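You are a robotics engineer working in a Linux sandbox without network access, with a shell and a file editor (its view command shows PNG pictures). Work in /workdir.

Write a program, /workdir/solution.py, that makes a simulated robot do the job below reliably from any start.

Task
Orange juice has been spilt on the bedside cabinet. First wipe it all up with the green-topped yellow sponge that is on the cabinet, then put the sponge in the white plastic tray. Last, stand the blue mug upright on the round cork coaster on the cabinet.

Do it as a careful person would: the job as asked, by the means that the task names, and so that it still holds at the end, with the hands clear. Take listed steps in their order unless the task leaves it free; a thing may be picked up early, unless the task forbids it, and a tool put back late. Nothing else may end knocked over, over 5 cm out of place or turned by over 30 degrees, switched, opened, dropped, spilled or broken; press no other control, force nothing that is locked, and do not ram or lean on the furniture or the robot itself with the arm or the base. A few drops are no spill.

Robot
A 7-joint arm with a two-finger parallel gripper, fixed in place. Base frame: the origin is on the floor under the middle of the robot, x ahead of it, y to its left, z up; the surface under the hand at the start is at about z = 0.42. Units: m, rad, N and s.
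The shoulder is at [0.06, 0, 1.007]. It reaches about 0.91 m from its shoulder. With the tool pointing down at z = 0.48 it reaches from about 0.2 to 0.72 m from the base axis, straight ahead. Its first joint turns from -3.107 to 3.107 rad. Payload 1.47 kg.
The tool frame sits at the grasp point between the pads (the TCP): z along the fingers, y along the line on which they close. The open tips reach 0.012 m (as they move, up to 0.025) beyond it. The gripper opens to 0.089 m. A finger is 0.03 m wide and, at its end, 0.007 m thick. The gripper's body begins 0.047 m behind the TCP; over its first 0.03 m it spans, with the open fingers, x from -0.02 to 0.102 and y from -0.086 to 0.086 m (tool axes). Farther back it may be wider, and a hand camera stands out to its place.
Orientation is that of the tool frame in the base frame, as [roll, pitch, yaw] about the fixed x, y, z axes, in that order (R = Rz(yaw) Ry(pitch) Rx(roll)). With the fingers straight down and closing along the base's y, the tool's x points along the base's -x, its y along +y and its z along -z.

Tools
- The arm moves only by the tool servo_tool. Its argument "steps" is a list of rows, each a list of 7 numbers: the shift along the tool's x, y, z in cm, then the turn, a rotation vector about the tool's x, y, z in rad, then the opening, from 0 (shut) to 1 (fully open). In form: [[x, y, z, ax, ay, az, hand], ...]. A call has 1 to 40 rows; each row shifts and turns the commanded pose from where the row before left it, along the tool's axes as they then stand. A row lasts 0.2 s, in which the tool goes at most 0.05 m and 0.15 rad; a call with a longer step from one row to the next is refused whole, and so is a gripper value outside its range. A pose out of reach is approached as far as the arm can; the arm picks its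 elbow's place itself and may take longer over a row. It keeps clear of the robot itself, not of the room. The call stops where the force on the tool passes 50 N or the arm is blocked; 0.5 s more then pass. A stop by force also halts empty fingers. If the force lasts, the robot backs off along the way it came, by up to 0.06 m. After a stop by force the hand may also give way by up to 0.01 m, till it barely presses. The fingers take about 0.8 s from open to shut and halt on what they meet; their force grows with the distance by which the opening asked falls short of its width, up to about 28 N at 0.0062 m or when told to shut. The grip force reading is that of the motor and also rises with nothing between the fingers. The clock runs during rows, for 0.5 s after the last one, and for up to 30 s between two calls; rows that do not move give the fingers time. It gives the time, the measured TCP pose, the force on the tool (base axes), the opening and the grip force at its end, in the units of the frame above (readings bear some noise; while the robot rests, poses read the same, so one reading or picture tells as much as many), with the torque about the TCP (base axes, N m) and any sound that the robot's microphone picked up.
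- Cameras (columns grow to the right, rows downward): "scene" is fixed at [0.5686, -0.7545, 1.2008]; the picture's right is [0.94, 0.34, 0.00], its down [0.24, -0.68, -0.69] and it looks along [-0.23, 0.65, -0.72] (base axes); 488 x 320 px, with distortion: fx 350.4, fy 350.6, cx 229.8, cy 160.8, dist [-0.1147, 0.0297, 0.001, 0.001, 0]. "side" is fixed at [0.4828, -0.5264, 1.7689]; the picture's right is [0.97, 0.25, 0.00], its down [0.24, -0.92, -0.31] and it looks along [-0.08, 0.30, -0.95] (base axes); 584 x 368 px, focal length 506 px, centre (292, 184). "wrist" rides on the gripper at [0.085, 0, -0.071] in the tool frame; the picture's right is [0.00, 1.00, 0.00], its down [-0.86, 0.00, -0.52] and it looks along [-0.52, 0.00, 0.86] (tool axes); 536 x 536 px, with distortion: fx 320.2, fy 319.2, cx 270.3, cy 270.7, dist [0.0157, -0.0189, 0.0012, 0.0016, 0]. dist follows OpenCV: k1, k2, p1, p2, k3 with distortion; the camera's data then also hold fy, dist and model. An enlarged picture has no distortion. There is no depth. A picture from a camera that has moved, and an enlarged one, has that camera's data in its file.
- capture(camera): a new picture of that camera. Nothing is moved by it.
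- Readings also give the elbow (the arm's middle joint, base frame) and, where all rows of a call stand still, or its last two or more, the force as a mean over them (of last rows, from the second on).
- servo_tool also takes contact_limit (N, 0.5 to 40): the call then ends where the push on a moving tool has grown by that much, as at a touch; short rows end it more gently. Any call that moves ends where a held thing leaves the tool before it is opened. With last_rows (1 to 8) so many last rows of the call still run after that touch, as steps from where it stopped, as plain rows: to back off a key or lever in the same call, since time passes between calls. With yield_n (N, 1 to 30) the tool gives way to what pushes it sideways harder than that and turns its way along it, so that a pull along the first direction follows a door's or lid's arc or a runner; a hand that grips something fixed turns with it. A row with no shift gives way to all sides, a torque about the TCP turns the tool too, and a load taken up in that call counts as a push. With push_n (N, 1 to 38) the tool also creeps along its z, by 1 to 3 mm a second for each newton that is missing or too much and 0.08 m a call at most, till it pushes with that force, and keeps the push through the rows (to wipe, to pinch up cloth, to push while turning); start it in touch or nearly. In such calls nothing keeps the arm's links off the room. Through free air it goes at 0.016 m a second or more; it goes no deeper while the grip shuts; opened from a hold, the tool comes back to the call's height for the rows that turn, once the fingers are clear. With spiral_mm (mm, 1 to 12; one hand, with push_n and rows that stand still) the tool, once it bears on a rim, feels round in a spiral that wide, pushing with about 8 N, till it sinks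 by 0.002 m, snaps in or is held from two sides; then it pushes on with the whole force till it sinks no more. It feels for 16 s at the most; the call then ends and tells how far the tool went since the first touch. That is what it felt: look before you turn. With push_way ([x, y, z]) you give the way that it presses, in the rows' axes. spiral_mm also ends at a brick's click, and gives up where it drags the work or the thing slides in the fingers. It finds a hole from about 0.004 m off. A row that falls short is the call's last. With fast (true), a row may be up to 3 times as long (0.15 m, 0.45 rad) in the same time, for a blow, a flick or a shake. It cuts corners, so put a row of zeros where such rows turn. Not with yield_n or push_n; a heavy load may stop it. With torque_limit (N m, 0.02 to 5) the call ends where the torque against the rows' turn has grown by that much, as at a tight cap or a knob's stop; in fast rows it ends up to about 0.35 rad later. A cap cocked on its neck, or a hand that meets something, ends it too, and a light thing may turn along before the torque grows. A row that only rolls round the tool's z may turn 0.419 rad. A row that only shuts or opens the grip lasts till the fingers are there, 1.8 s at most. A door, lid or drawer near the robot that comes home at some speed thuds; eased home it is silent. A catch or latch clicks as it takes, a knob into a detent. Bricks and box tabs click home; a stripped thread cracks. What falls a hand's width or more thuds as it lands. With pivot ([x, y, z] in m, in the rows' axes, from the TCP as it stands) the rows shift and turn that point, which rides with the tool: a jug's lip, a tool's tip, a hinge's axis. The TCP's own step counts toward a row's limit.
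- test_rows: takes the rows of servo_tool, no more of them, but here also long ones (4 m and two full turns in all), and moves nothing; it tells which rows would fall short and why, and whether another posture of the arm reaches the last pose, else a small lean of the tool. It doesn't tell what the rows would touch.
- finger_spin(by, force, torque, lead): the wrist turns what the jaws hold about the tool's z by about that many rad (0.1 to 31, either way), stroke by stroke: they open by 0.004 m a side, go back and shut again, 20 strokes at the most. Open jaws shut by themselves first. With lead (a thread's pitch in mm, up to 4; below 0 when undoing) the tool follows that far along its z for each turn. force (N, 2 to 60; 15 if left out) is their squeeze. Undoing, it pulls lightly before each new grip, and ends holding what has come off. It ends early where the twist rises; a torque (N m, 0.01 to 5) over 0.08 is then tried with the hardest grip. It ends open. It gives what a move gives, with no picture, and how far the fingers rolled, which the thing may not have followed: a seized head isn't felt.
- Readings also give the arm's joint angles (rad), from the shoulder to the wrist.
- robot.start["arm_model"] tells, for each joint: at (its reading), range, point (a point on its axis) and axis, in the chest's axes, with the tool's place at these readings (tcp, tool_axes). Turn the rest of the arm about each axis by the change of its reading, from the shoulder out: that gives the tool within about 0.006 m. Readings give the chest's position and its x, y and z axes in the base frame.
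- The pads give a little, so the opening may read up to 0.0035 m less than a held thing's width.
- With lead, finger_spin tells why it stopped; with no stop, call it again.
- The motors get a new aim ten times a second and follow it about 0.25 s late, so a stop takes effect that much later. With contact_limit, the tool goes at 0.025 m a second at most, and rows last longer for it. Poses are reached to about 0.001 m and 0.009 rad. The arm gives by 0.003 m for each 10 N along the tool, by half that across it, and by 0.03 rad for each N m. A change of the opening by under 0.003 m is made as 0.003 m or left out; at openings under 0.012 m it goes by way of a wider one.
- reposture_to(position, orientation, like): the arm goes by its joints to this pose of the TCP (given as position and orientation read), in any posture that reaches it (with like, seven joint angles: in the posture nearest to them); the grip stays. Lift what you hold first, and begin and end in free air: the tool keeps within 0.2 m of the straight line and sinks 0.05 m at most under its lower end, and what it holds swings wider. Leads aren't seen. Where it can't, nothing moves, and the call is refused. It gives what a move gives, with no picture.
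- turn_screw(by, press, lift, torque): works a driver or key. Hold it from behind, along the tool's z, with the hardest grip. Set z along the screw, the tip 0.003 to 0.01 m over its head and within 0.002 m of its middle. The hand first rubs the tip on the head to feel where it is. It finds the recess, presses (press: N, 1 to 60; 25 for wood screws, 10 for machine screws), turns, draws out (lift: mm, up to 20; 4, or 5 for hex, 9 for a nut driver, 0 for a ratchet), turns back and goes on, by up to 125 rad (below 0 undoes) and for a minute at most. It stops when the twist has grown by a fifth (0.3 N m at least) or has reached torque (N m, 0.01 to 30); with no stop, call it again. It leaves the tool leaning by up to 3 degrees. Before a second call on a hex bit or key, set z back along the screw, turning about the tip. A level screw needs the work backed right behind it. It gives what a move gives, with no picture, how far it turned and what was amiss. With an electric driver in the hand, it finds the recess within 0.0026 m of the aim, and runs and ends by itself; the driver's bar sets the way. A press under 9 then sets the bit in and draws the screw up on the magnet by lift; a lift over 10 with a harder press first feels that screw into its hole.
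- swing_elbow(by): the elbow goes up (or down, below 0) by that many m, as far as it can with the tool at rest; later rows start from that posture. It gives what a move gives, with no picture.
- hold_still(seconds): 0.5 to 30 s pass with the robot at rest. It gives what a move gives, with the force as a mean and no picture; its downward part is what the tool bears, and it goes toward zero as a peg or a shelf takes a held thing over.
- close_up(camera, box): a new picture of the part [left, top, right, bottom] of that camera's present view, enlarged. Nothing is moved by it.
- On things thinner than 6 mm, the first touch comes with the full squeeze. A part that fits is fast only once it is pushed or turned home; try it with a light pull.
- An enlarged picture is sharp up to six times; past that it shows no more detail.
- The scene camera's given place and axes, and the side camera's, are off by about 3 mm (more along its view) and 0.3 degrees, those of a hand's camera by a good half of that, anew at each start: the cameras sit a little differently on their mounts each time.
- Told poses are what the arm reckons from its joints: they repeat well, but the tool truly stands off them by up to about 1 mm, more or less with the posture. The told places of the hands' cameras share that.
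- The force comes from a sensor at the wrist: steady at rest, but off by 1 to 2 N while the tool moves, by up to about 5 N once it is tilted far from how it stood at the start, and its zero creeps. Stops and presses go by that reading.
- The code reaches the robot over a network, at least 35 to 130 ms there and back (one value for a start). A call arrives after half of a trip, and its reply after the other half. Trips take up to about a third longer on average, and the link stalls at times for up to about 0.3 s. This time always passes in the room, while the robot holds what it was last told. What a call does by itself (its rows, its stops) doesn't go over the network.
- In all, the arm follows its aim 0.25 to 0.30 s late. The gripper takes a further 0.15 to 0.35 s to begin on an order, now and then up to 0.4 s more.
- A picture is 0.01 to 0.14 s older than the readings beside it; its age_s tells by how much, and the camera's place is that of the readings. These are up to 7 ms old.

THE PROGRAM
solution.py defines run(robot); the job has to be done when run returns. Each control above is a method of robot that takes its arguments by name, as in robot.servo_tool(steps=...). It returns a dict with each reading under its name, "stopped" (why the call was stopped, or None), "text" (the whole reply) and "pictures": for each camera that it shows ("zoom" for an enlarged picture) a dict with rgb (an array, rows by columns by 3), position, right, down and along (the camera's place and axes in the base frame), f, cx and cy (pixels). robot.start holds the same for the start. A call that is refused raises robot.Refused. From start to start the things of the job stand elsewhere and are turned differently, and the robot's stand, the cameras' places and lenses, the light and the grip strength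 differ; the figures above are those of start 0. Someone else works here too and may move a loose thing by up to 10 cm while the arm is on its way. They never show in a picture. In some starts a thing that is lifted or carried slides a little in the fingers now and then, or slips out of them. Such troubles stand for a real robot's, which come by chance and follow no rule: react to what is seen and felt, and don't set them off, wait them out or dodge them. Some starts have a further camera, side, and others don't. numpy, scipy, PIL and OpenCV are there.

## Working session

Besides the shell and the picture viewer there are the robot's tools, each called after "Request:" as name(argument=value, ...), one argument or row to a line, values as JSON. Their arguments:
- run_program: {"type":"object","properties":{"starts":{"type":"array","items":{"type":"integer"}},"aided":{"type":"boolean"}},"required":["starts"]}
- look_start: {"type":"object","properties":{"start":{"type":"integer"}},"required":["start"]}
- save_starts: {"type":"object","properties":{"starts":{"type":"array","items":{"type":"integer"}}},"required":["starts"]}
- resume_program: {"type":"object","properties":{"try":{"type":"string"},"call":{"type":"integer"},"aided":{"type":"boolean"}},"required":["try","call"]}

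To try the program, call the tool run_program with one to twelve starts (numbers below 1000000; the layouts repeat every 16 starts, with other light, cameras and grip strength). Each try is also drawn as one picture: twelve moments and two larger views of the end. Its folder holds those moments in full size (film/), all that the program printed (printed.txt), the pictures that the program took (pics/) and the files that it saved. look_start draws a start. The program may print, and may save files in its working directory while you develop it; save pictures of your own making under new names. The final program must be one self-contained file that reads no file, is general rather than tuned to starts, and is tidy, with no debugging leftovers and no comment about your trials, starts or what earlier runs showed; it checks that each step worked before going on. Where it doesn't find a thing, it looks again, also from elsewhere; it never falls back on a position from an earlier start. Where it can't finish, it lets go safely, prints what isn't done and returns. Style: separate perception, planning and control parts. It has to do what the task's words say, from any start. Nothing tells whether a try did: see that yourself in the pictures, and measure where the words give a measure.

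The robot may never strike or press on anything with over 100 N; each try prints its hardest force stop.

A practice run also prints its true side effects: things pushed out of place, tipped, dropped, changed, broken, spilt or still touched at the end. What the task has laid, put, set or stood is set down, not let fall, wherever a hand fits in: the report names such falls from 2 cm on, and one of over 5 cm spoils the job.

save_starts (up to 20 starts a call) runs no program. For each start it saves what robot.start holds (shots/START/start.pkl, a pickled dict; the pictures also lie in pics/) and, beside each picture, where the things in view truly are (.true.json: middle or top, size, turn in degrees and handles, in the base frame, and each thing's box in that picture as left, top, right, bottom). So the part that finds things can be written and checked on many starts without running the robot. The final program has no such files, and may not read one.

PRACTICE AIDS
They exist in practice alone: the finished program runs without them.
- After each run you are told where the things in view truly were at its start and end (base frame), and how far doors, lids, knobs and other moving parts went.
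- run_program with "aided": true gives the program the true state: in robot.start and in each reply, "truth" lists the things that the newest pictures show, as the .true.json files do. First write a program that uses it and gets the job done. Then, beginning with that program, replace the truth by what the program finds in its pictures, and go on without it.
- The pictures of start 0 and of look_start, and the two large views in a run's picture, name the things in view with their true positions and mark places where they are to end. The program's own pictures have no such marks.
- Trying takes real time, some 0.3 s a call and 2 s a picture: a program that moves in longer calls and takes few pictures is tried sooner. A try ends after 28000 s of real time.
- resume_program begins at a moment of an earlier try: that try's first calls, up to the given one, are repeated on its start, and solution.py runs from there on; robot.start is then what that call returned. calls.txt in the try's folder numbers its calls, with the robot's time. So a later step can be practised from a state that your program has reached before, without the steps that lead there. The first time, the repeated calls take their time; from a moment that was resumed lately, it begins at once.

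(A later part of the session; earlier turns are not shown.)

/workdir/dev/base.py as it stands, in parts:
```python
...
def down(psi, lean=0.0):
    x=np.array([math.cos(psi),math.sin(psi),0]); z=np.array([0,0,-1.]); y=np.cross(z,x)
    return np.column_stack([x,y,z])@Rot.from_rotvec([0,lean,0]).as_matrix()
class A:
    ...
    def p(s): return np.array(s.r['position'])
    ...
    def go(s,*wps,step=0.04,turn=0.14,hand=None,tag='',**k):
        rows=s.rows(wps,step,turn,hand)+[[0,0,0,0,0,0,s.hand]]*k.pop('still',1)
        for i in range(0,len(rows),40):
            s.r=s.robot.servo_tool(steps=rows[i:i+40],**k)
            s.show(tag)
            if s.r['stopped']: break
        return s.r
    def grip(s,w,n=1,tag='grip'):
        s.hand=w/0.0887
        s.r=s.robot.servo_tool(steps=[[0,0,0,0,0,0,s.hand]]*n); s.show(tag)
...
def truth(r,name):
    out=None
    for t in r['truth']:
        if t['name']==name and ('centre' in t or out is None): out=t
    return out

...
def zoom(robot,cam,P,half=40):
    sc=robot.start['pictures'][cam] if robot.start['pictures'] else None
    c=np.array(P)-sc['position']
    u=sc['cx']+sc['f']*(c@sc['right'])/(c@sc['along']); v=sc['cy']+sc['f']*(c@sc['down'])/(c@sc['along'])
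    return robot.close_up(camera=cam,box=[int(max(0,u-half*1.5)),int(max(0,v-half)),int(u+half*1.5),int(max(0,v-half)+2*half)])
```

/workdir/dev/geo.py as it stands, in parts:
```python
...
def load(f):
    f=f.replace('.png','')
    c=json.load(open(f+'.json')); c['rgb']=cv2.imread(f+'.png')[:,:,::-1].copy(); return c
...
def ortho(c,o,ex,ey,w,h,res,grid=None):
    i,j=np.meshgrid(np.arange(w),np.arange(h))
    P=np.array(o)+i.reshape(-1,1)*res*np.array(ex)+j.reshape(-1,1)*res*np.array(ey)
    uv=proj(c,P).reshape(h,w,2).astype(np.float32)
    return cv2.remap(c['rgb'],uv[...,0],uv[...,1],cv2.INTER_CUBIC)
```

View /workdir/dev/o.png

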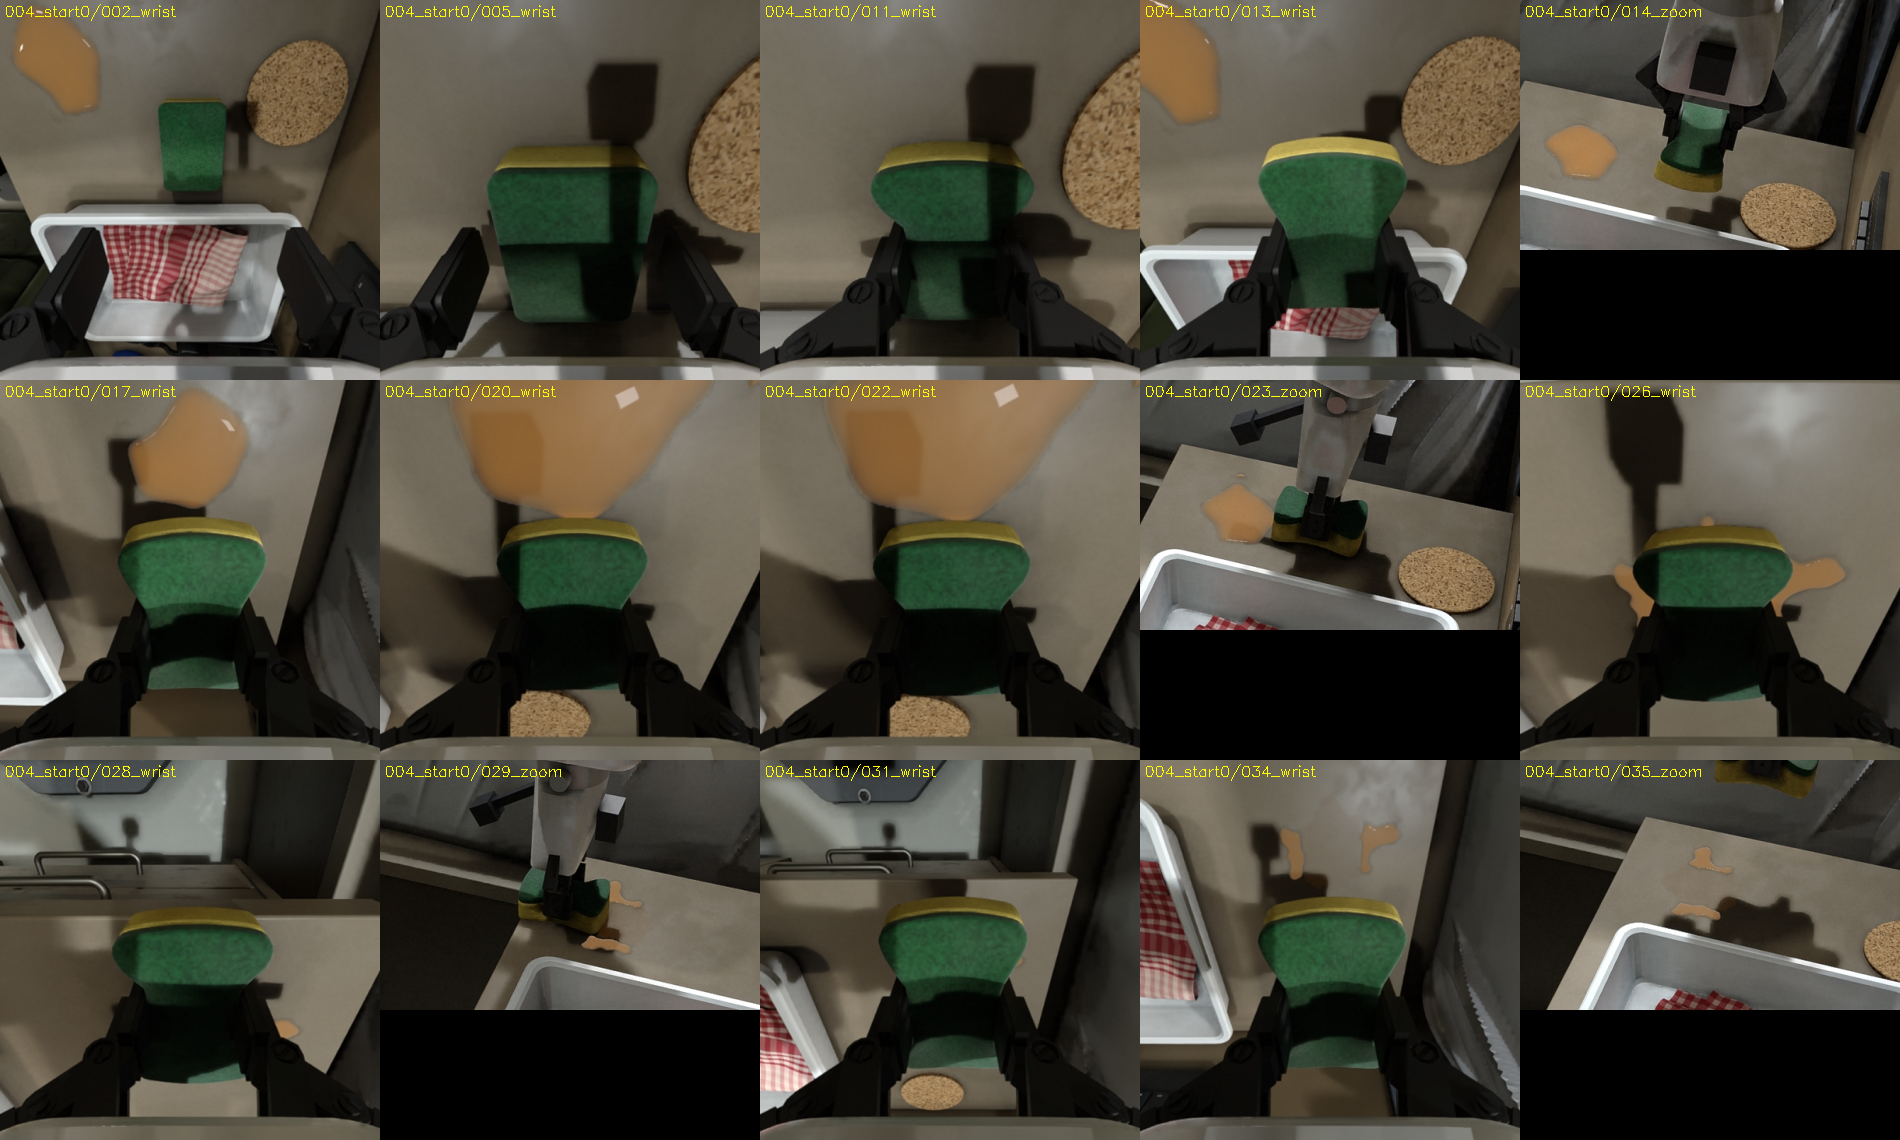

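```bash
cd /workdir; cat > dev/t.py <<'E'
import sys; sys.path.insert(0,'dev')
from geo import *
ims=[]
for f in ['002_wrist','014_zoom','017_wrist','023_zoom','026_wrist','029_zoom','034_wrist','035_zoom']:
    c=load('runs/004_start0/pics/'+f); im=ortho(c,[0.28,0.08,0.42],[0,1,0],[1,0,0],440,440,0.0005); im=(255*(im/255.)**0.7).astype(np.uint8)
    cv2.putText(im,f,(10,20),0,0.6,(255,255,0))
    ims.append(im[:,:,::-1])
cv2.imwrite('dev/o.png',np.vstack([np.hstack(ims[:4]),np.hstack(ims[4:])]))
E
python3 dev/t.py
```

```text
(no output)
```

View /workdir/dev/o.png

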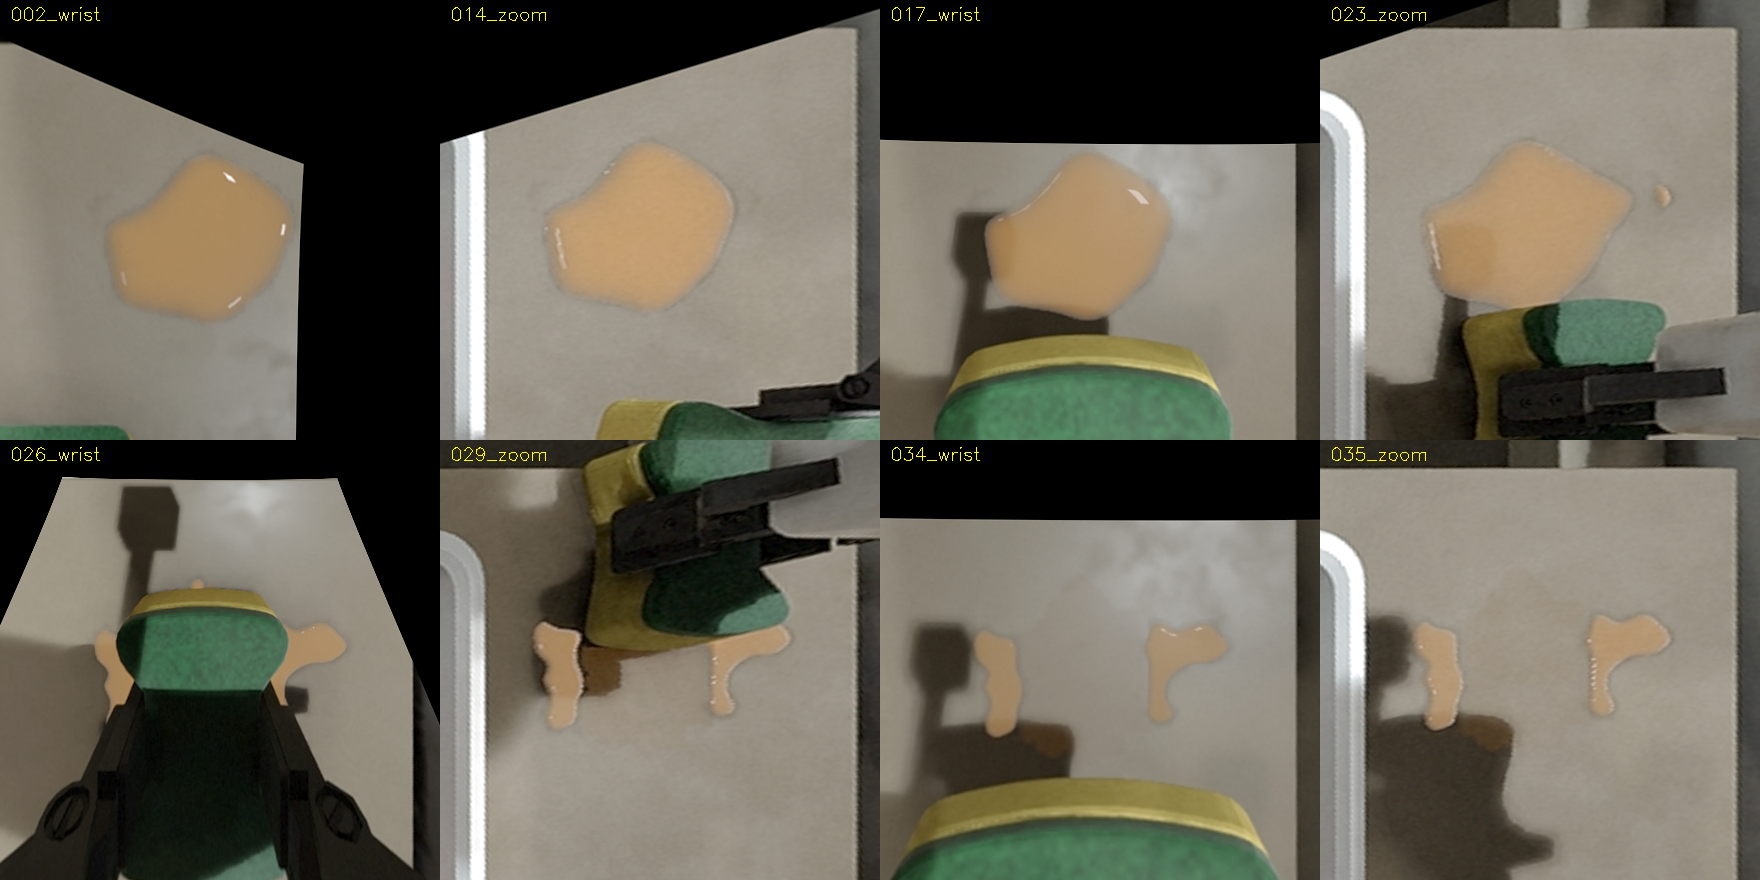

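```bash
cd /workdir; cat dev/base.py > solution.py; cat >> solution.py <<'E'
def run(robot):
    a=A(robot)
    sp=np.array(truth(robot.start,'sponge')['centre'])
    R=down(math.pi/2)
    def see(tag):
        r=robot.capture(camera='wrist'); t=truth(r,'sponge'); print(tag,t and (t['centre'],t['top_z']))
    a.go(([sp[0],sp[1],0.6],R),hand=0.9)
    a.go(([sp[0],sp[1],0.455],R),step=0.02)
    a.grip(0.042)
    a.go(([sp[0],sp[1],0.55],R),step=0.02)
    R=down(math.pi)
    for k in range(4):
        a.go(([0.46,0.14,0.55],R))
        a.go(([0.46,0.14,0.465],R))
        a.go((a.p,R),push_n=5,still=5,tag='push')
        z=a.p[2]
        w=[]
        for i,y in enumerate([0.14,0.175,0.21,0.24]):
            xs=[0.46,0.36] if i%2==0 else [0.36,0.46]
            w+=[([x,y,z],R) for x in xs]
        a.go(*w[1:],push_n=5,step=0.015,tag='wipe')
        a.go(([*a.p[:2],0.55],R))
        a.go(([0.45,0.18,0.62],R)); see('look');zoom(robot,'scene',[0.4,0.18,0.42])
        a.go(([0.44,0.18,0.52],R)); see('look')
E
```

```text
(no output)
```

Request:
run_program(
  starts=[0],
  aided=true,
)

```text
start 0: the program ran to its end; ended at 79 s after 44 calls; force stops 0; side effects: sponge is still touched; picture: runs/005_start0/film.png
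truly, at the start (base frame, m): sponge middle [0.53, 0.1, 0.436]; white plastic tray middle [0.5, -0.09, 0.45], turned -90.0 degrees; mug middle [0.398, -0.405, 0.467], turned 13.0 degrees; coaster top [0.635, 0.146, 0.426], turned 97.0 degrees; room light switch middle [0.687, 0.0, 0.553], turned to 7.0 degrees (shut -7.0, open 7.0); sofa light switch middle [0.687, -0.025, 0.553], turned to 7.0 degrees (shut -7.0, open 7.0); bed light switch middle [0.687, -0.051, 0.553], turned to 7.0 degrees (shut -7.0, open 7.0); reading light switch middle [0.687, -0.076, 0.553], turned to -7.0 degrees (shut -7.0, open 7.0); coaster middle [0.635, 0.146, 0.423], turned 97.0 degrees; fan switch middle [0.687, -0.102, 0.553], turned to -7.0 degrees (shut -7.0, open 7.0); checked cloth middle [0.506, -0.096, 0.429], its own corners [[0.418, 0.008, 0.427], [0.409, -0.011, 0.429], [0.461, 0.008, 0.426], [0.453, 0.014, 0.432]], 26% lying open; telephone line plug middle [0.686, -0.134, 0.523], turned -90.0 degrees
truly, at the end (base frame, m): sponge middle [0.439, 0.179, 0.494]; white plastic tray middle [0.5, -0.09, 0.45], turned -90.0 degrees; mug middle [0.398, -0.405, 0.467], turned 13.0 degrees; coaster top [0.635, 0.146, 0.426], turned 97.0 degrees; coaster middle [0.635, 0.146, 0.423], turned 97.0 degrees; checked cloth middle [0.506, -0.096, 0.429], its own corners [[0.418, 0.008, 0.427], [0.409, -0.011, 0.429], [0.461, 0.008, 0.426], [0.453, 0.014, 0.432]], 26% lying open; room light switch middle [0.687, 0.0, 0.553], turned to 7.0 degrees (shut -7.0, open 7.0); sofa light switch middle [0.687, -0.025, 0.553], turned to 7.0 degrees (shut -7.0, open 7.0); bed light switch middle [0.687, -0.051, 0.553], turned to 7.0 degrees (shut -7.0, open 7.0); reading light switch middle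 [0.687, -0.076, 0.553], turned to -7.0 degrees (shut -7.0, open 7.0); fan switch middle [0.687, -0.102, 0.553], turned to -7.0 degrees (shut -7.0, open 7.0)
truly, parts that move: room light switch turns from -7 (shut) to 7 (open) degrees: 7 at the start, 7 to 7 on the way, 7 at the end; sofa light switch turns from -7 (shut) to 7 (open) degrees: 7 at the start, 7 to 7 on the way, 7 at the end; bed light switch turns from -7 (shut) to 7 (open) degrees: 7 at the start, 7 to 7 on the way, 7 at the end; reading light switch turns from -7 (shut) to 7 (open) degrees: -7 at the start, -7 to -7 on the way, -7 at the end; fan switch turns from -7 (shut) to 7 (open) degrees: -7 at the start, -7 to -7 on the way, -7 at the end
432 6.3 None {}
look ([0.45, 0.18, 0.595], 0.614)
 t 28.2 [0.4405, 0.1813, 0.5201] F [0.2, 0.0, -0.5] T [0.01, 0.03, 0.0] op 0.0432 6.4 None {}
look ([0.44, 0.181, 0.495], 0.513)
 t 29.4 [0.4598, 0.1398, 0.5496] F [-0.1, 0.1, -0.3] T [-0.01, -0.01, 0.0] op 0.0432 6.4 None {}
 t 30.9 [0.4608, 0.14, 0.4653] F [0.0, -0.1, -0.5] T [0.0, 0.0, 0.0] op 0.0432 6.1 None {}
push t 32.7 [0.4604, 0.1403, 0.4587] F [0.2, 0.0, 3.0] T [-0.01, 0.01, 0.0] op 0.0435 8.0 None {'mean force': [0.05, -0.13, 2.24]}
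wipe t 40.7 [0.4577, 0.2409, 0.4551] F [-3.2, 0.0, 5.4] T [-0.02, 0.06, 0.0] op 0.044 8.3 None {}
 t 42.1 [0.4599, 0.2395, 0.5485] F [0.2, 0.2, -0.5] T [-0.03, 0.03, 0.0] op 0.0432 6.1 None {}
 t 43.5 [0.4494, 0.1804, 0.6198] F [0.3, 0.2, -0.4] T [-0.04, 0.05, 0.0] op 0.0432 6.4 None {}
look ([0.449, 0.18, 0.595], 0.613)
 t 45.1 [0.4401, 0.1803, 0.5199] F [0.1, 0.4, -0.2] T [-0.06, 0.02, 0.0] op 0.0432 6.8 None {}
look ([0.44, 0.18, 0.495], 0.513)
 t 46.4 [0.4607, 0.1393, 0.5503] F [0.2, 0.2, -0.3] T [-0.03, 0.03, 0.0] op 0.0432 6.0 None {}
 t 47.7 [0.4598, 0.1407, 0.4647] F [0.1, 0.1, -0.2] T [-0.02, 0.03, 0.0] op 0.0432 6.3 None {}
push t 49.5 [0.4602, 0.1408, 0.4592] F [0.0, 0.2, 2.9] T [-0.04, 0.03, 0.0] op 0.0435 7.5 None {'mean force': [0.01, 0.26, 2.29]}
wipe t 57.5 [0.4575, 0.2405, 0.4559] F [-3.0, 0.1, 4.8] T [-0.02, 0.09, 0.0] op 0.044 7.8 None {}
 t 58.9 [0.4587, 0.2395, 0.549] F [0.0, 0.1, -0.4] T [-0.01, 0.01, -0.01] op 0.0432 6.5 None {}
 t 60.2 [0.4488, 0.1798, 0.6196] F [-0.2, 0.2, -0.4] T [-0.04, -0.02, 0.0] op 0.0432 6.1 None {}
look ([0.448, 0.18, 0.594], 0.613)
 t 61.7 [0.4401, 0.1802, 0.5198] F [0.2, 0.3, -0.2] T [-0.03, 0.03, 0.01] op 0.0432 6.3 None {}
look ([0.44, 0.18, 0.495], 0.513)
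 t 63.1 [0.4604, 0.1399, 0.5509] F [-0.1, 0.4, -0.7] T [-0.06, -0.01, 0.0] op 0.0432 6.5 None {}
 t 64.5 [0.46, 0.1396, 0.4638] F [0.2, 0.0, -0.1] T [-0.01, 0.03, 0.0] op 0.0432 5.8 None {}
push t 66.2 [0.4609, 0.14, 0.4589] F [-0.4, -0.1, 2.9] T [-0.01, 0.02, 0.0] op 0.0435 7.5 None {'mean force': [-0.17, -0.16, 2.4]}
wipe t 74.2 [0.4575, 0.2413, 0.4557] F [-3.2, -0.4, 5.0] T [0.01, 0.06, 0.0] op 0.044 8.5 None {}
 t 75.6 [0.4585, 0.2398, 0.5488] F [0.0, -0.1, -0.5] T [0.02, 0.01, 0.0] op 0.0432 7.0 None {}
 t 77.0 [0.4505, 0.1807, 0.6201] F [0.3, 0.0, -0.3] T [0.01, 0.05, 0.0] op 0.0432 6.0 None {}
look ([0.45, 0.181, 0.595], 0.613)
 t 78.6 [0.4394, 0.1788, 0.5195] F [0.1, -0.1, -0.4] T [0.02, 0.02, 0.0] op 0.0432 7.0 None {}
look ([0.439, 0.179, 0.494], 0.512)
```

```bash
cd /workdir; cat > dev/t.py <<'E'
import sys,glob; sys.path.insert(0,'dev')
from geo import *
ims=[]
fs=[f for f in sorted(glob.glob('runs/005_start0/pics/*.png')) if '000_' not in f]
fs=fs[0::3]+fs[1::3]+fs[2::3]
for f in fs:
    c=load(f); im=ortho(c,[0.28,0.08,0.42],[0,1,0],[1,0,0],370,370,0.0006).astype(np.float32)
    l=np.log(im+3); g=l.mean(2,keepdims=True); ch=l-g; ch-=np.median(ch[60:200,60:300].reshape(-1,3),0)
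    im=np.clip(np.exp(g*0.6+2.1+ch*5),0,255).astype(np.uint8)
    cv2.putText(im,f[-13:],(10,20),0,0.6,(255,255,0))
    ims.append(im[:,:,::-1])
cv2.imwrite('dev/o.png',np.vstack([np.hstack(ims[i:i+4]) for i in (0,4,8)]))
E
python3 dev/t.py
```

```text
(no output)
```

View /workdir/dev/o.png

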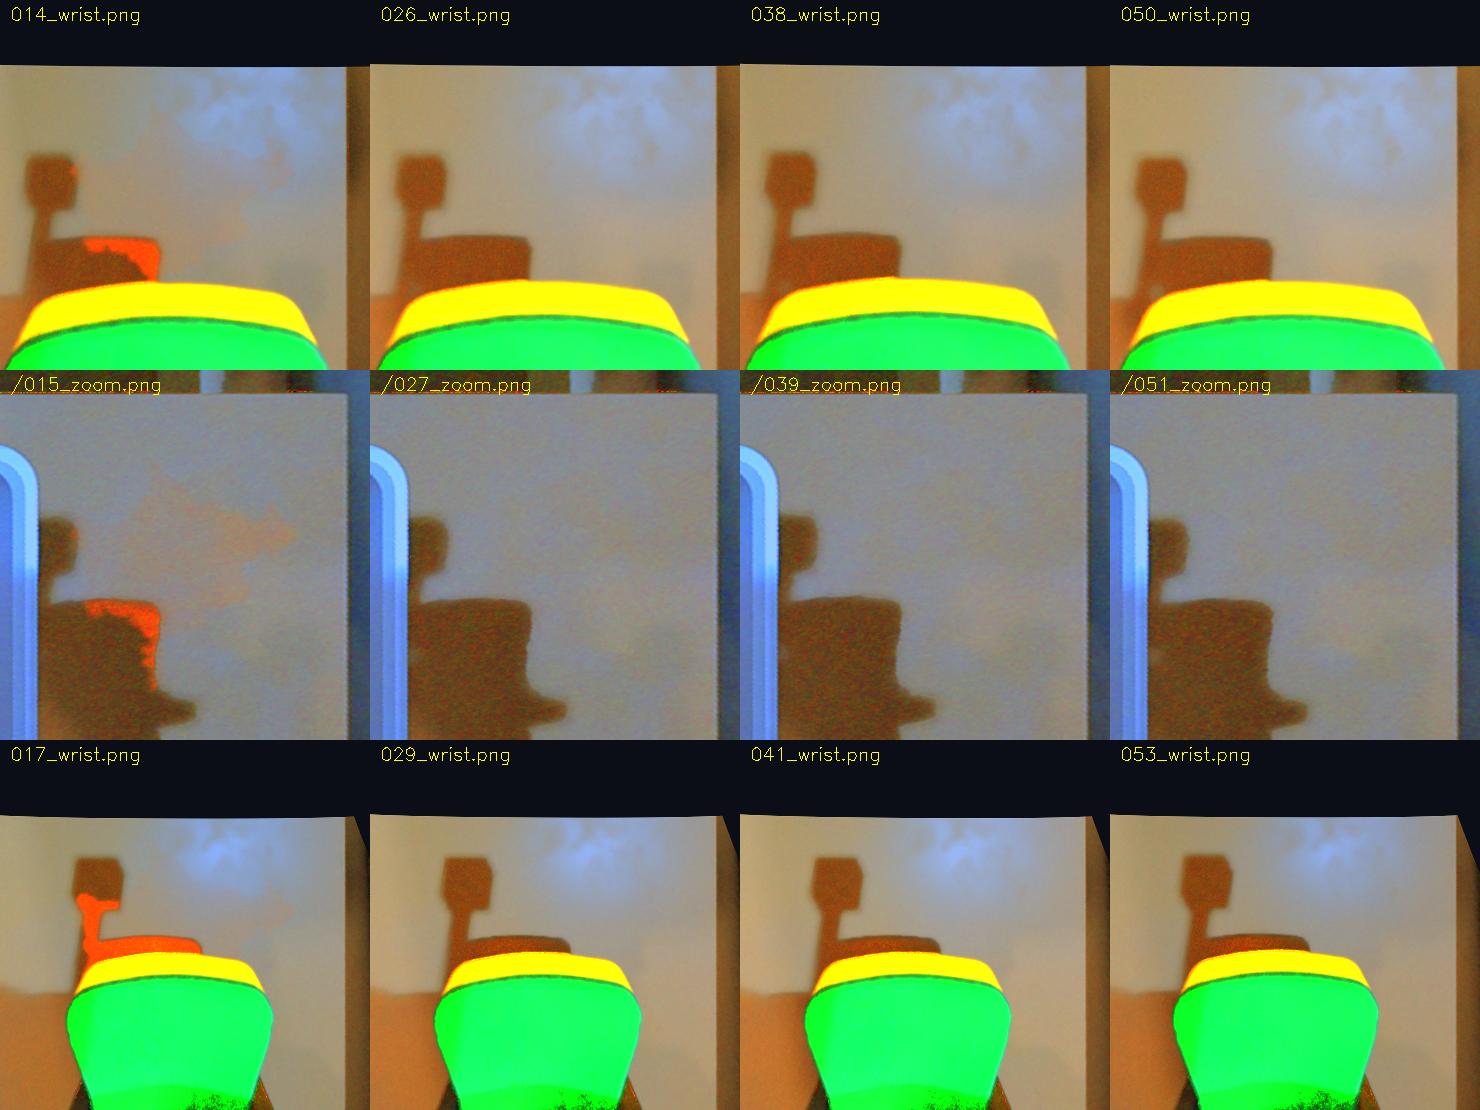

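```bash
cd /workdir; cat dev/base.py > solution.py; cat >> solution.py <<'E'
def run(robot):
    a=A(robot); a.show=lambda t:None
    a.grip(0.0)
    def probe(tag,tip,d,R,L=0.09):
        p=np.array(tip)-R[:,2]*0.025; d=np.array(d,float)
        a.go((p,R)); s1=a.r['stopped']
        a.go((p+d*L,R),contact_limit=3,step=0.005,still=0)
        print(tag,(a.p+a.R[:,2]*0.025).round(4),'F',a.r['ft_force'],'T',a.r['torque'],(s1 or '')[:30],(a.r['stopped'] or '')[:45])
        a.go((p,R))
    R=down(math.pi,0.6)
    probe('wall',[0.62,0.15,0.60],[1,0,0],R)
    for z in (0.80,0.70,0.62,0.55,0.50):
        probe('head',[0.61,0.272,z],[1,0,0],R)
    probe('head',[0.61,0.245,0.55],[1,0,0],R)
    a.go(([0.5,0.15,0.65],down(math.pi)))
    R=down(-0+math.pi/2,-0.0)
    a.go(([0.45,0.15,0.65],down(0)))
    R=down(-math.pi/2,0.6)
    a.go(([0.45,0.15,0.65],R))
    for x,z in ((0.42,0.70),(0.42,0.62),(0.42,0.55),(0.42,0.49),(0.58,0.49),(0.58,0.55),(0.58,0.62)):
        probe('bed',[x,0.28,z],[0,1,0],R)
    a.go(([0.45,0.15,0.72],down(0)))
    a.go(([0.45,0.3,0.76],down(0)))
    probe('bedtop',[0.45,0.42,0.72],[0,0,-1],down(0),0.18)
    a.go(([0.45,0.1,0.76],down(0)))
    a.go(([0.4,-0.4,0.72],down(0)))
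    probe('sofatop',[0.17,-0.45,0.70],[0,0,-1],down(0),0.18)
    a.go(([0.35,-0.55,0.72],down(0)))
    probe('sofaside',[0.32,-0.55,0.55],[-1,0,0],down(0,0.45),0.12)
E
```

```text
(no output)
```

Request:
run_program(
  starts=[0],
  aided=true,
)

```text
start 0: the program ran to its end; ended at 105 s after 60 calls; force stops 10, the hardest at 154 N; side effects: sponge was laid on the spill, not wiped over it; pressed on wall panel with the arm or base; picture: runs/006_start0/film.png
truly, at the start (base frame, m): sponge middle [0.53, 0.1, 0.436]; white plastic tray middle [0.5, -0.09, 0.45], turned -90.0 degrees; mug middle [0.398, -0.405, 0.467], turned 13.0 degrees; coaster top [0.635, 0.146, 0.426], turned 97.0 degrees; room light switch middle [0.687, 0.0, 0.553], turned to 7.0 degrees (shut -7.0, open 7.0); sofa light switch middle [0.687, -0.025, 0.553], turned to 7.0 degrees (shut -7.0, open 7.0); bed light switch middle [0.687, -0.051, 0.553], turned to 7.0 degrees (shut -7.0, open 7.0); reading light switch middle [0.687, -0.076, 0.553], turned to -7.0 degrees (shut -7.0, open 7.0); coaster middle [0.635, 0.146, 0.423], turned 97.0 degrees; fan switch middle [0.687, -0.102, 0.553], turned to -7.0 degrees (shut -7.0, open 7.0); checked cloth middle [0.506, -0.096, 0.429], its own corners [[0.418, 0.008, 0.427], [0.409, -0.011, 0.429], [0.461, 0.008, 0.426], [0.453, 0.014, 0.432]], 26% lying open; telephone line plug middle [0.686, -0.134, 0.523], turned -90.0 degrees
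truly, at the end (base frame, m): sponge middle [0.53, 0.1, 0.436]; white plastic tray middle [0.5, -0.09, 0.45], turned -90.0 degrees; mug middle [0.398, -0.405, 0.467], turned 13.0 degrees; coaster top [0.635, 0.146, 0.426], turned 97.0 degrees; redial key middle [0.528, -0.419, 0.45], slid to -0.0 (shut 0.0, open 0.002); hash key middle [0.524, -0.398, 0.45], slid to -0.0 (shut 0.0, open 0.002); mute key middle [0.548, -0.418, 0.452], slid to -0.0 (shut 0.0, open 0.002); zero key middle [0.524, -0.381, 0.45], slid to -0.0 (shut 0.0, open 0.002); nine key middle [0.54, -0.398, 0.451], slid to -0.0 (shut 0.0, open 0.002); eight key middle [0.539, -0.38, 0.451], slid to -0.0 (shut 0.0, open 0.002); star key middle [0.523, -0.363, 0.45], slid to -0.0 (shut 0.0, open 0.002); flash key middle [0.568, -0.417, 0.455], slid to -0.0 (shut 0.0, open 0.002); six key middle [0.556, -0.397, 0.453], slid to -0.0 (shut 0.0, open 0.002); five key middle [0.555, -0.38, 0.453], slid to -0.0 (shut 0.0, open 0.002); three key middle [0.571, -0.397, 0.455], slid to -0.0 (shut 0.0, open 0.002); four key middle [0.554, -0.362, 0.453], slid to -0.0 (shut 0.0, open 0.002)
truly, parts that move: room light switch turns from -7 (shut) to 7 (open) degrees: 7 at the start, 7 to 7 on the way, 7 at the end; sofa light switch turns from -7 (shut) to 7 (open) degrees: 7 at the start, 7 to 7 on the way, 7 at the end; bed light switch turns from -7 (shut) to 7 (open) degrees: 7 at the start, 7 to 7 on the way, 7 at the end; reading light switch turns from -7 (shut) to 7 (open) degrees: -7 at the start, -7 to -7 on the way, -7 at the end; fan switch turns from -7 (shut) to 7 (open) degrees: -7 at the start, -7 to -7 on the way, -7 at the end; hash key slides from 0 (shut) to 2 (open) mm: -0 at the start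, -0 to -0 on the way, -0 at the end; zero key slides from 0 (shut) to 2 (open) mm: -0 at the start, -0 to -0 on the way, -0 at the end; redial key slides from 0 (shut) to 2 (open) mm: -0 at the start, -0 to -0 on the way, -0 at the end
wall [0.562  0.1346 0.6385] F [-0.1, -0.3, 0.2] T [0.04, -0.03, -0.02] stopped in row 5: the arm was  stopped in row 4: the arm was blocked (hand o
head [0.5358 0.1544 0.6665] F [-0.2, -0.3, 0.3] T [0.04, -0.04, -0.01] stopped in row 3: the arm was  stopped in row 6: the arm was blocked (hand o
head [0.5202 0.1769 0.6833] F [-0.2, -0.3, 0.2] T [0.04, -0.04, -0.02] stopped in row 2: the arm was  stopped in row 5: the arm was blocked (hand o
head [0.513  0.1976 0.6764] F [-0.2, -0.2, 0.2] T [0.03, -0.04, -0.02] stopped in row 2: the arm was  stopped in row 4: the arm was blocked (hand o
head [0.5038 0.2133 0.6554] F [-0.3, -0.3, 0.3] T [0.04, -0.06, -0.02] stopped in row 3: the arm was  stopped in row 5: the arm was blocked (hand o
head [0.5108 0.2223 0.6277] F [-0.2, -0.2, 0.1] T [0.03, -0.04, -0.01] stopped in row 3: the arm was  stopped in row 4: the arm was blocked; the co
head [0.501  0.2223 0.6244] F [-0.1, 0.0, 0.6] T [0.0, -0.05, 0.01] stopped in row 2: the arm was  stopped in row 2: the arm was blocked (hand o
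bed [0.4207 0.3693 0.7002] F [0.3, 0.0, 0.2] T [0.0, 0.05, -0.02]  
bed [0.4203 0.2904 0.6203] F [0.1, -0.1, 0.2] T [0.02, 0.01, -0.02]  stopped in row 4: the force on the tool chang
bed [0.4212 0.28   0.6142] F [-0.4, -0.3, 0.9] T [0.03, -0.01, 0.01] stopped in row 2: the force on stopped in row 2: the force on the tool chang
bed [0.4286 0.2777 0.6057] F [-1.2, -1.4, 3.3] T [0.2, -0.06, 0.03] stopped in row 2: the force on stopped in row 2: the force on the tool chang
bed [0.4498 0.2789 0.6011] F [0.0, -0.2, 0.3] T [0.02, 0.01, 0.0] stopped in row 3: the force on stopped in row 1: the force on the tool chang
bed [0.4766 0.28   0.5996] F [0.0, 0.0, 0.3] T [-0.02, 0.0, -0.01] stopped in row 3: the force on stopped in row 2: the force on the tool chang
bed [0.5799 0.2896 0.62  ] F [-0.1, -0.9, 0.4] T [0.05, 0.03, 0.01]  stopped in row 4: the force on the tool chang
bedtop [0.4507 0.4205 0.6666] F [0.3, 0.1, 0.9] T [0.01, -0.02, 0.01]  stopped in row 13: the force on the tool chan
sofatop [ 0.1705 -0.4496  0.6595] F [0.0, 0.3, 0.3] T [0.0, 0.01, 0.0]  stopped in row 10: the force on the tool chan
sofaside [ 0.3332 -0.5488  0.5962] F [1.4, 1.3, -0.3] T [-0.04, 0.06, 0.0] stopped in row 5: the force on stopped in row 2: the force on the tool chang
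```

Request:
save_starts(
  starts=[16,17,18,19,20,21,22,23,24,25,26,27,28,29,30,31,35,51,67,47],
)

```text
shots/16: start.pkl, pics/000_scene.true.json, pics/000_wrist.true.json, pics/000_side.true.json
shots/17: start.pkl, pics/000_scene.true.json, pics/000_wrist.true.json, pics/000_side.true.json
shots/18: start.pkl, pics/000_scene.true.json, pics/000_wrist.true.json, pics/000_side.true.json
shots/19: start.pkl, pics/000_scene.true.json, pics/000_wrist.true.json, pics/000_side.true.json
shots/20: start.pkl, pics/000_scene.true.json, pics/000_wrist.true.json, pics/000_side.true.json
shots/21: start.pkl, pics/000_scene.true.json, pics/000_wrist.true.json, pics/000_side.true.json
shots/22: start.pkl, pics/000_scene.true.json, pics/000_wrist.true.json, pics/000_side.true.json
shots/23: start.pkl, pics/000_scene.true.json, pics/000_wrist.true.json, pics/000_side.true.json
shots/24: start.pkl, pics/000_scene.true.json, pics/000_wrist.true.json, pics/000_side.true.json
shots/25: start.pkl, pics/000_scene.true.json, pics/000_wrist.true.json, pics/000_side.true.json
shots/26: start.pkl, pics/000_scene.true.json, pics/000_wrist.true.json, pics/000_side.true.json
shots/27: start.pkl, pics/000_scene.true.json, pics/000_wrist.true.json, pics/000_side.true.json
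shots/28: start.pkl, pics/000_scene.true.json, pics/000_wrist.true.json, pics/000_side.true.json
shots/29: start.pkl, pics/000_scene.true.json, pics/000_wrist.true.json, pics/000_side.true.json
shots/30: start.pkl, pics/000_scene.true.json, pics/000_wrist.true.json, pics/000_side.true.json
shots/31: start.pkl, pics/000_scene.true.json, pics/000_wrist.true.json, pics/000_side.true.json
shots/35: start.pkl, pics/000_scene.true.json, pics/000_wrist.true.json, pics/000_side.true.json
shots/51: start.pkl, pics/000_scene.true.json, pics/000_wrist.true.json, pics/000_side.true.json
shots/67: start.pkl, pics/000_scene.true.json, pics/000_wrist.true.json, pics/000_side.true.json
shots/47: start.pkl, pics/000_scene.true.json, pics/000_wrist.true.json, pics/000_side.true.json
```

```bash
cd /workdir; cat dev/base.py > solution.py; cat >> solution.py <<'E'
def run(robot):
    a=A(robot); a.show=lambda t:None
    a.grip(0.0)
    def probe(tag,tip,d,R,L=0.09):
        p=np.array(tip)-R[:,2]*0.025; d=np.array(d,float)
        a.go((p,R),contact_limit=8); s1=a.r['stopped']
        a.go((p+d*L,R),contact_limit=3,step=0.005,still=0)
        print(tag,(a.p+a.R[:,2]*0.025).round(4),'F',a.r['ft_force'],'J',a.r['joint angles'][4:],(s1 or '')[:30],(a.r['stopped'] or '')[17:40])
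        a.go((p,R),contact_limit=8)
    R=down(math.pi,-0.5)
    a.go(([0.56,0.15,0.66],R))
    probe('wall',[0.62,0.15,0.60],[1,0,0],R)
    for z in (0.80,0.70,0.62,0.55,0.50):
        probe('head',[0.60,0.272,z],[1,0,0],R)
    probe('head',[0.60,0.245,0.55],[1,0,0],R)
    a.go(([0.5,0.15,0.68],down(math.pi)))
    a.go(([0.45,0.15,0.68],down(0)))
    R=down(-math.pi/2,-0.5)
    a.go(([0.45,0.15,0.68],R))
    for x,z in ((0.42,0.65),(0.42,0.6),(0.42,0.55),(0.42,0.50),(0.56,0.50),(0.56,0.55),(0.56,0.62)):
        probe('bed',[x,0.28,z],[0,1,0],R)
    a.go(([0.45,0.15,0.75],down(0)))
    a.go(([0.4,-0.4,0.75],down(0)))
    R=down(0,-0.5)
    a.go(([0.32,-0.4,0.70],R))
    probe('sofaside',[0.30,-0.40,0.63],[-1,0,0],R,0.12)
    probe('sofaside',[0.30,-0.40,0.58],[-1,0,0],R,0.12)
    a.go(([0.32,-0.4,0.72],R))
    a.go(([0.32,-0.25,0.72],down(0)))
    probe('sofatop',[0.2,-0.32,0.69],[0,0,-1],down(0),0.06)
    probe('sofatop',[0.2,-0.29,0.69],[0,0,-1],down(0),0.06)
E
```

```text
(no output)
```

Request:
run_program(
  starts=[0],
  aided=true,
)

```text
start 0: the program ran to its end; ended at 194 s after 64 calls; force stops 0; side effects: sponge was laid on the spill, not wiped over it; picture: runs/008_start0/film.png
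truly, at the start (base frame, m): sponge middle [0.53, 0.1, 0.436]; white plastic tray middle [0.5, -0.09, 0.45], turned -90.0 degrees; mug middle [0.398, -0.405, 0.467], turned 13.0 degrees; coaster top [0.635, 0.146, 0.426], turned 97.0 degrees; room light switch middle [0.687, 0.0, 0.553], turned to 7.0 degrees (shut -7.0, open 7.0); sofa light switch middle [0.687, -0.025, 0.553], turned to 7.0 degrees (shut -7.0, open 7.0); bed light switch middle [0.687, -0.051, 0.553], turned to 7.0 degrees (shut -7.0, open 7.0); reading light switch middle [0.687, -0.076, 0.553], turned to -7.0 degrees (shut -7.0, open 7.0); coaster middle [0.635, 0.146, 0.423], turned 97.0 degrees; fan switch middle [0.687, -0.102, 0.553], turned to -7.0 degrees (shut -7.0, open 7.0); checked cloth middle [0.506, -0.096, 0.429], its own corners [[0.418, 0.008, 0.427], [0.409, -0.011, 0.429], [0.461, 0.008, 0.426], [0.453, 0.014, 0.432]], 26% lying open; telephone line plug middle [0.686, -0.134, 0.523], turned -90.0 degrees
truly, at the end (base frame, m): sponge middle [0.53, 0.1, 0.436]; white plastic tray middle [0.5, -0.09, 0.45], turned -90.0 degrees; mug middle [0.398, -0.405, 0.467], turned 13.0 degrees; coaster top [0.635, 0.146, 0.426], turned 97.0 degrees; coiled handset cord middle [0.464, -0.297, 0.43]; star key middle [0.523, -0.363, 0.45], slid to -0.0 (shut 0.0, open 0.002); zero key middle [0.524, -0.381, 0.45], slid to -0.0 (shut 0.0, open 0.002); hash key middle [0.524, -0.398, 0.45], slid to -0.0 (shut 0.0, open 0.002); eight key middle [0.539, -0.38, 0.451], slid to -0.0 (shut 0.0, open 0.002); redial key middle [0.528, -0.419, 0.45], slid to -0.0 (shut 0.0, open 0.002); nine key middle [0.54, -0.398, 0.451], slid to -0.0 (shut 0.0, open 0.002); four key middle [0.554, -0.362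, 0.453], slid to -0.0 (shut 0.0, open 0.002)
truly, parts that move: room light switch turns from -7 (shut) to 7 (open) degrees: 7 at the start, 7 to 7 on the way, 7 at the end; sofa light switch turns from -7 (shut) to 7 (open) degrees: 7 at the start, 7 to 7 on the way, 7 at the end; bed light switch turns from -7 (shut) to 7 (open) degrees: 7 at the start, 7 to 7 on the way, 7 at the end; reading light switch turns from -7 (shut) to 7 (open) degrees: -7 at the start, -7 to -7 on the way, -7 at the end; fan switch turns from -7 (shut) to 7 (open) degrees: -7 at the start, -7 to -7 on the way, -7 at the end; hash key slides from 0 (shut) to 2 (open) mm: -0 at the start, -0 to -0 on the way, -0 at the end; zero key slides from 0 (shut) to 2 (open) mm: -0 at the start, -0 to -0 on the way, -0 at the end; star key slides from 0 (shut) to 2 (open) mm: -0 at the start, -0 to -0 on the way, -0 at the end
wall [0.6819 0.1497 0.6003] F [-0.8, 0.2, -0.1] J [-1.599, 0.009, -1.354]  : the force on the tool
head [0.649  0.2724 0.8013] F [-0.5, 0.0, -0.2] J [-0.925, 0.396, -1.925]  : the force on the tool
head [0.649  0.2723 0.6986] F [0.1, 0.1, -0.5] J [-1.168, 0.279, -1.676]  : the force on the tool
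head [0.6589 0.273  0.618 ] F [-0.9, 0.4, -0.3] J [-1.325, 0.215, -1.499]  : the force on the tool
head [0.6662 0.2724 0.5507] F [0.4, 0.2, -0.7] J [-1.44, 0.185, -1.361]  : the force on the tool
head [0.6705 0.272  0.5006] F [-0.4, 0.2, -0.1] J [-1.431, 0.204, -1.401]  : the force on the tool
head [0.682  0.2454 0.5492] F [-0.1, 0.1, -0.2] J [-1.391, 0.14, -1.433]  : the force on the tool
bed [0.4193 0.3276 0.6498] F [0.1, -0.8, 0.0] J [1.386, 0.122, 0.761]  : the force on the tool
bed [0.4201 0.3251 0.6003] F [0.3, -1.0, 0.1] J [1.532, 0.065, 0.534]  : the force on the tool
bed [0.4203 0.3275 0.5494] F [0.0, -1.3, -0.1] J [1.758, 0.054, 0.244]  : the force on the tool
bed [0.4195 0.3276 0.5   ] F [0.0, -0.8, -0.3] J [1.81, 0.089, 0.168]  : the force on the tool
bed [0.5618 0.3275 0.5009] F [0.1, -1.5, 0.2] J [1.122, 0.391, 0.951]  : the force on the tool
bed [0.5602 0.3178 0.5499] F [0.0, -1.2, 0.1] J [1.108, 0.405, 0.967]  : the force on the tool
bed [0.56   0.3275 0.6196] F [0.2, -0.9, -0.1] J [1.056, 0.44, 1.07]  : the force on the tool
sofaside [ 0.303  -0.4     0.6546] F [-0.4, -0.5, 0.7] J [0.065, 0.853, -0.852] stopped in row 2: the force on  the force on the tool 
sofaside [ 0.3036 -0.3999  0.654 ] F [-0.2, -0.3, 0.7] J [0.061, 0.855, -0.848] stopped in row 1: the force on  the force on the tool 
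sofatop [ 0.2001 -0.3202  0.6594] F [-0.3, -0.6, -0.1] J [0.504, 0.166, -1.532]   the force on the tool 
sofatop [ 0.2005 -0.2889  0.6575] F [-0.6, 0.2, 0.8] J [0.545, 0.093, -1.529]   the force on the tool
```

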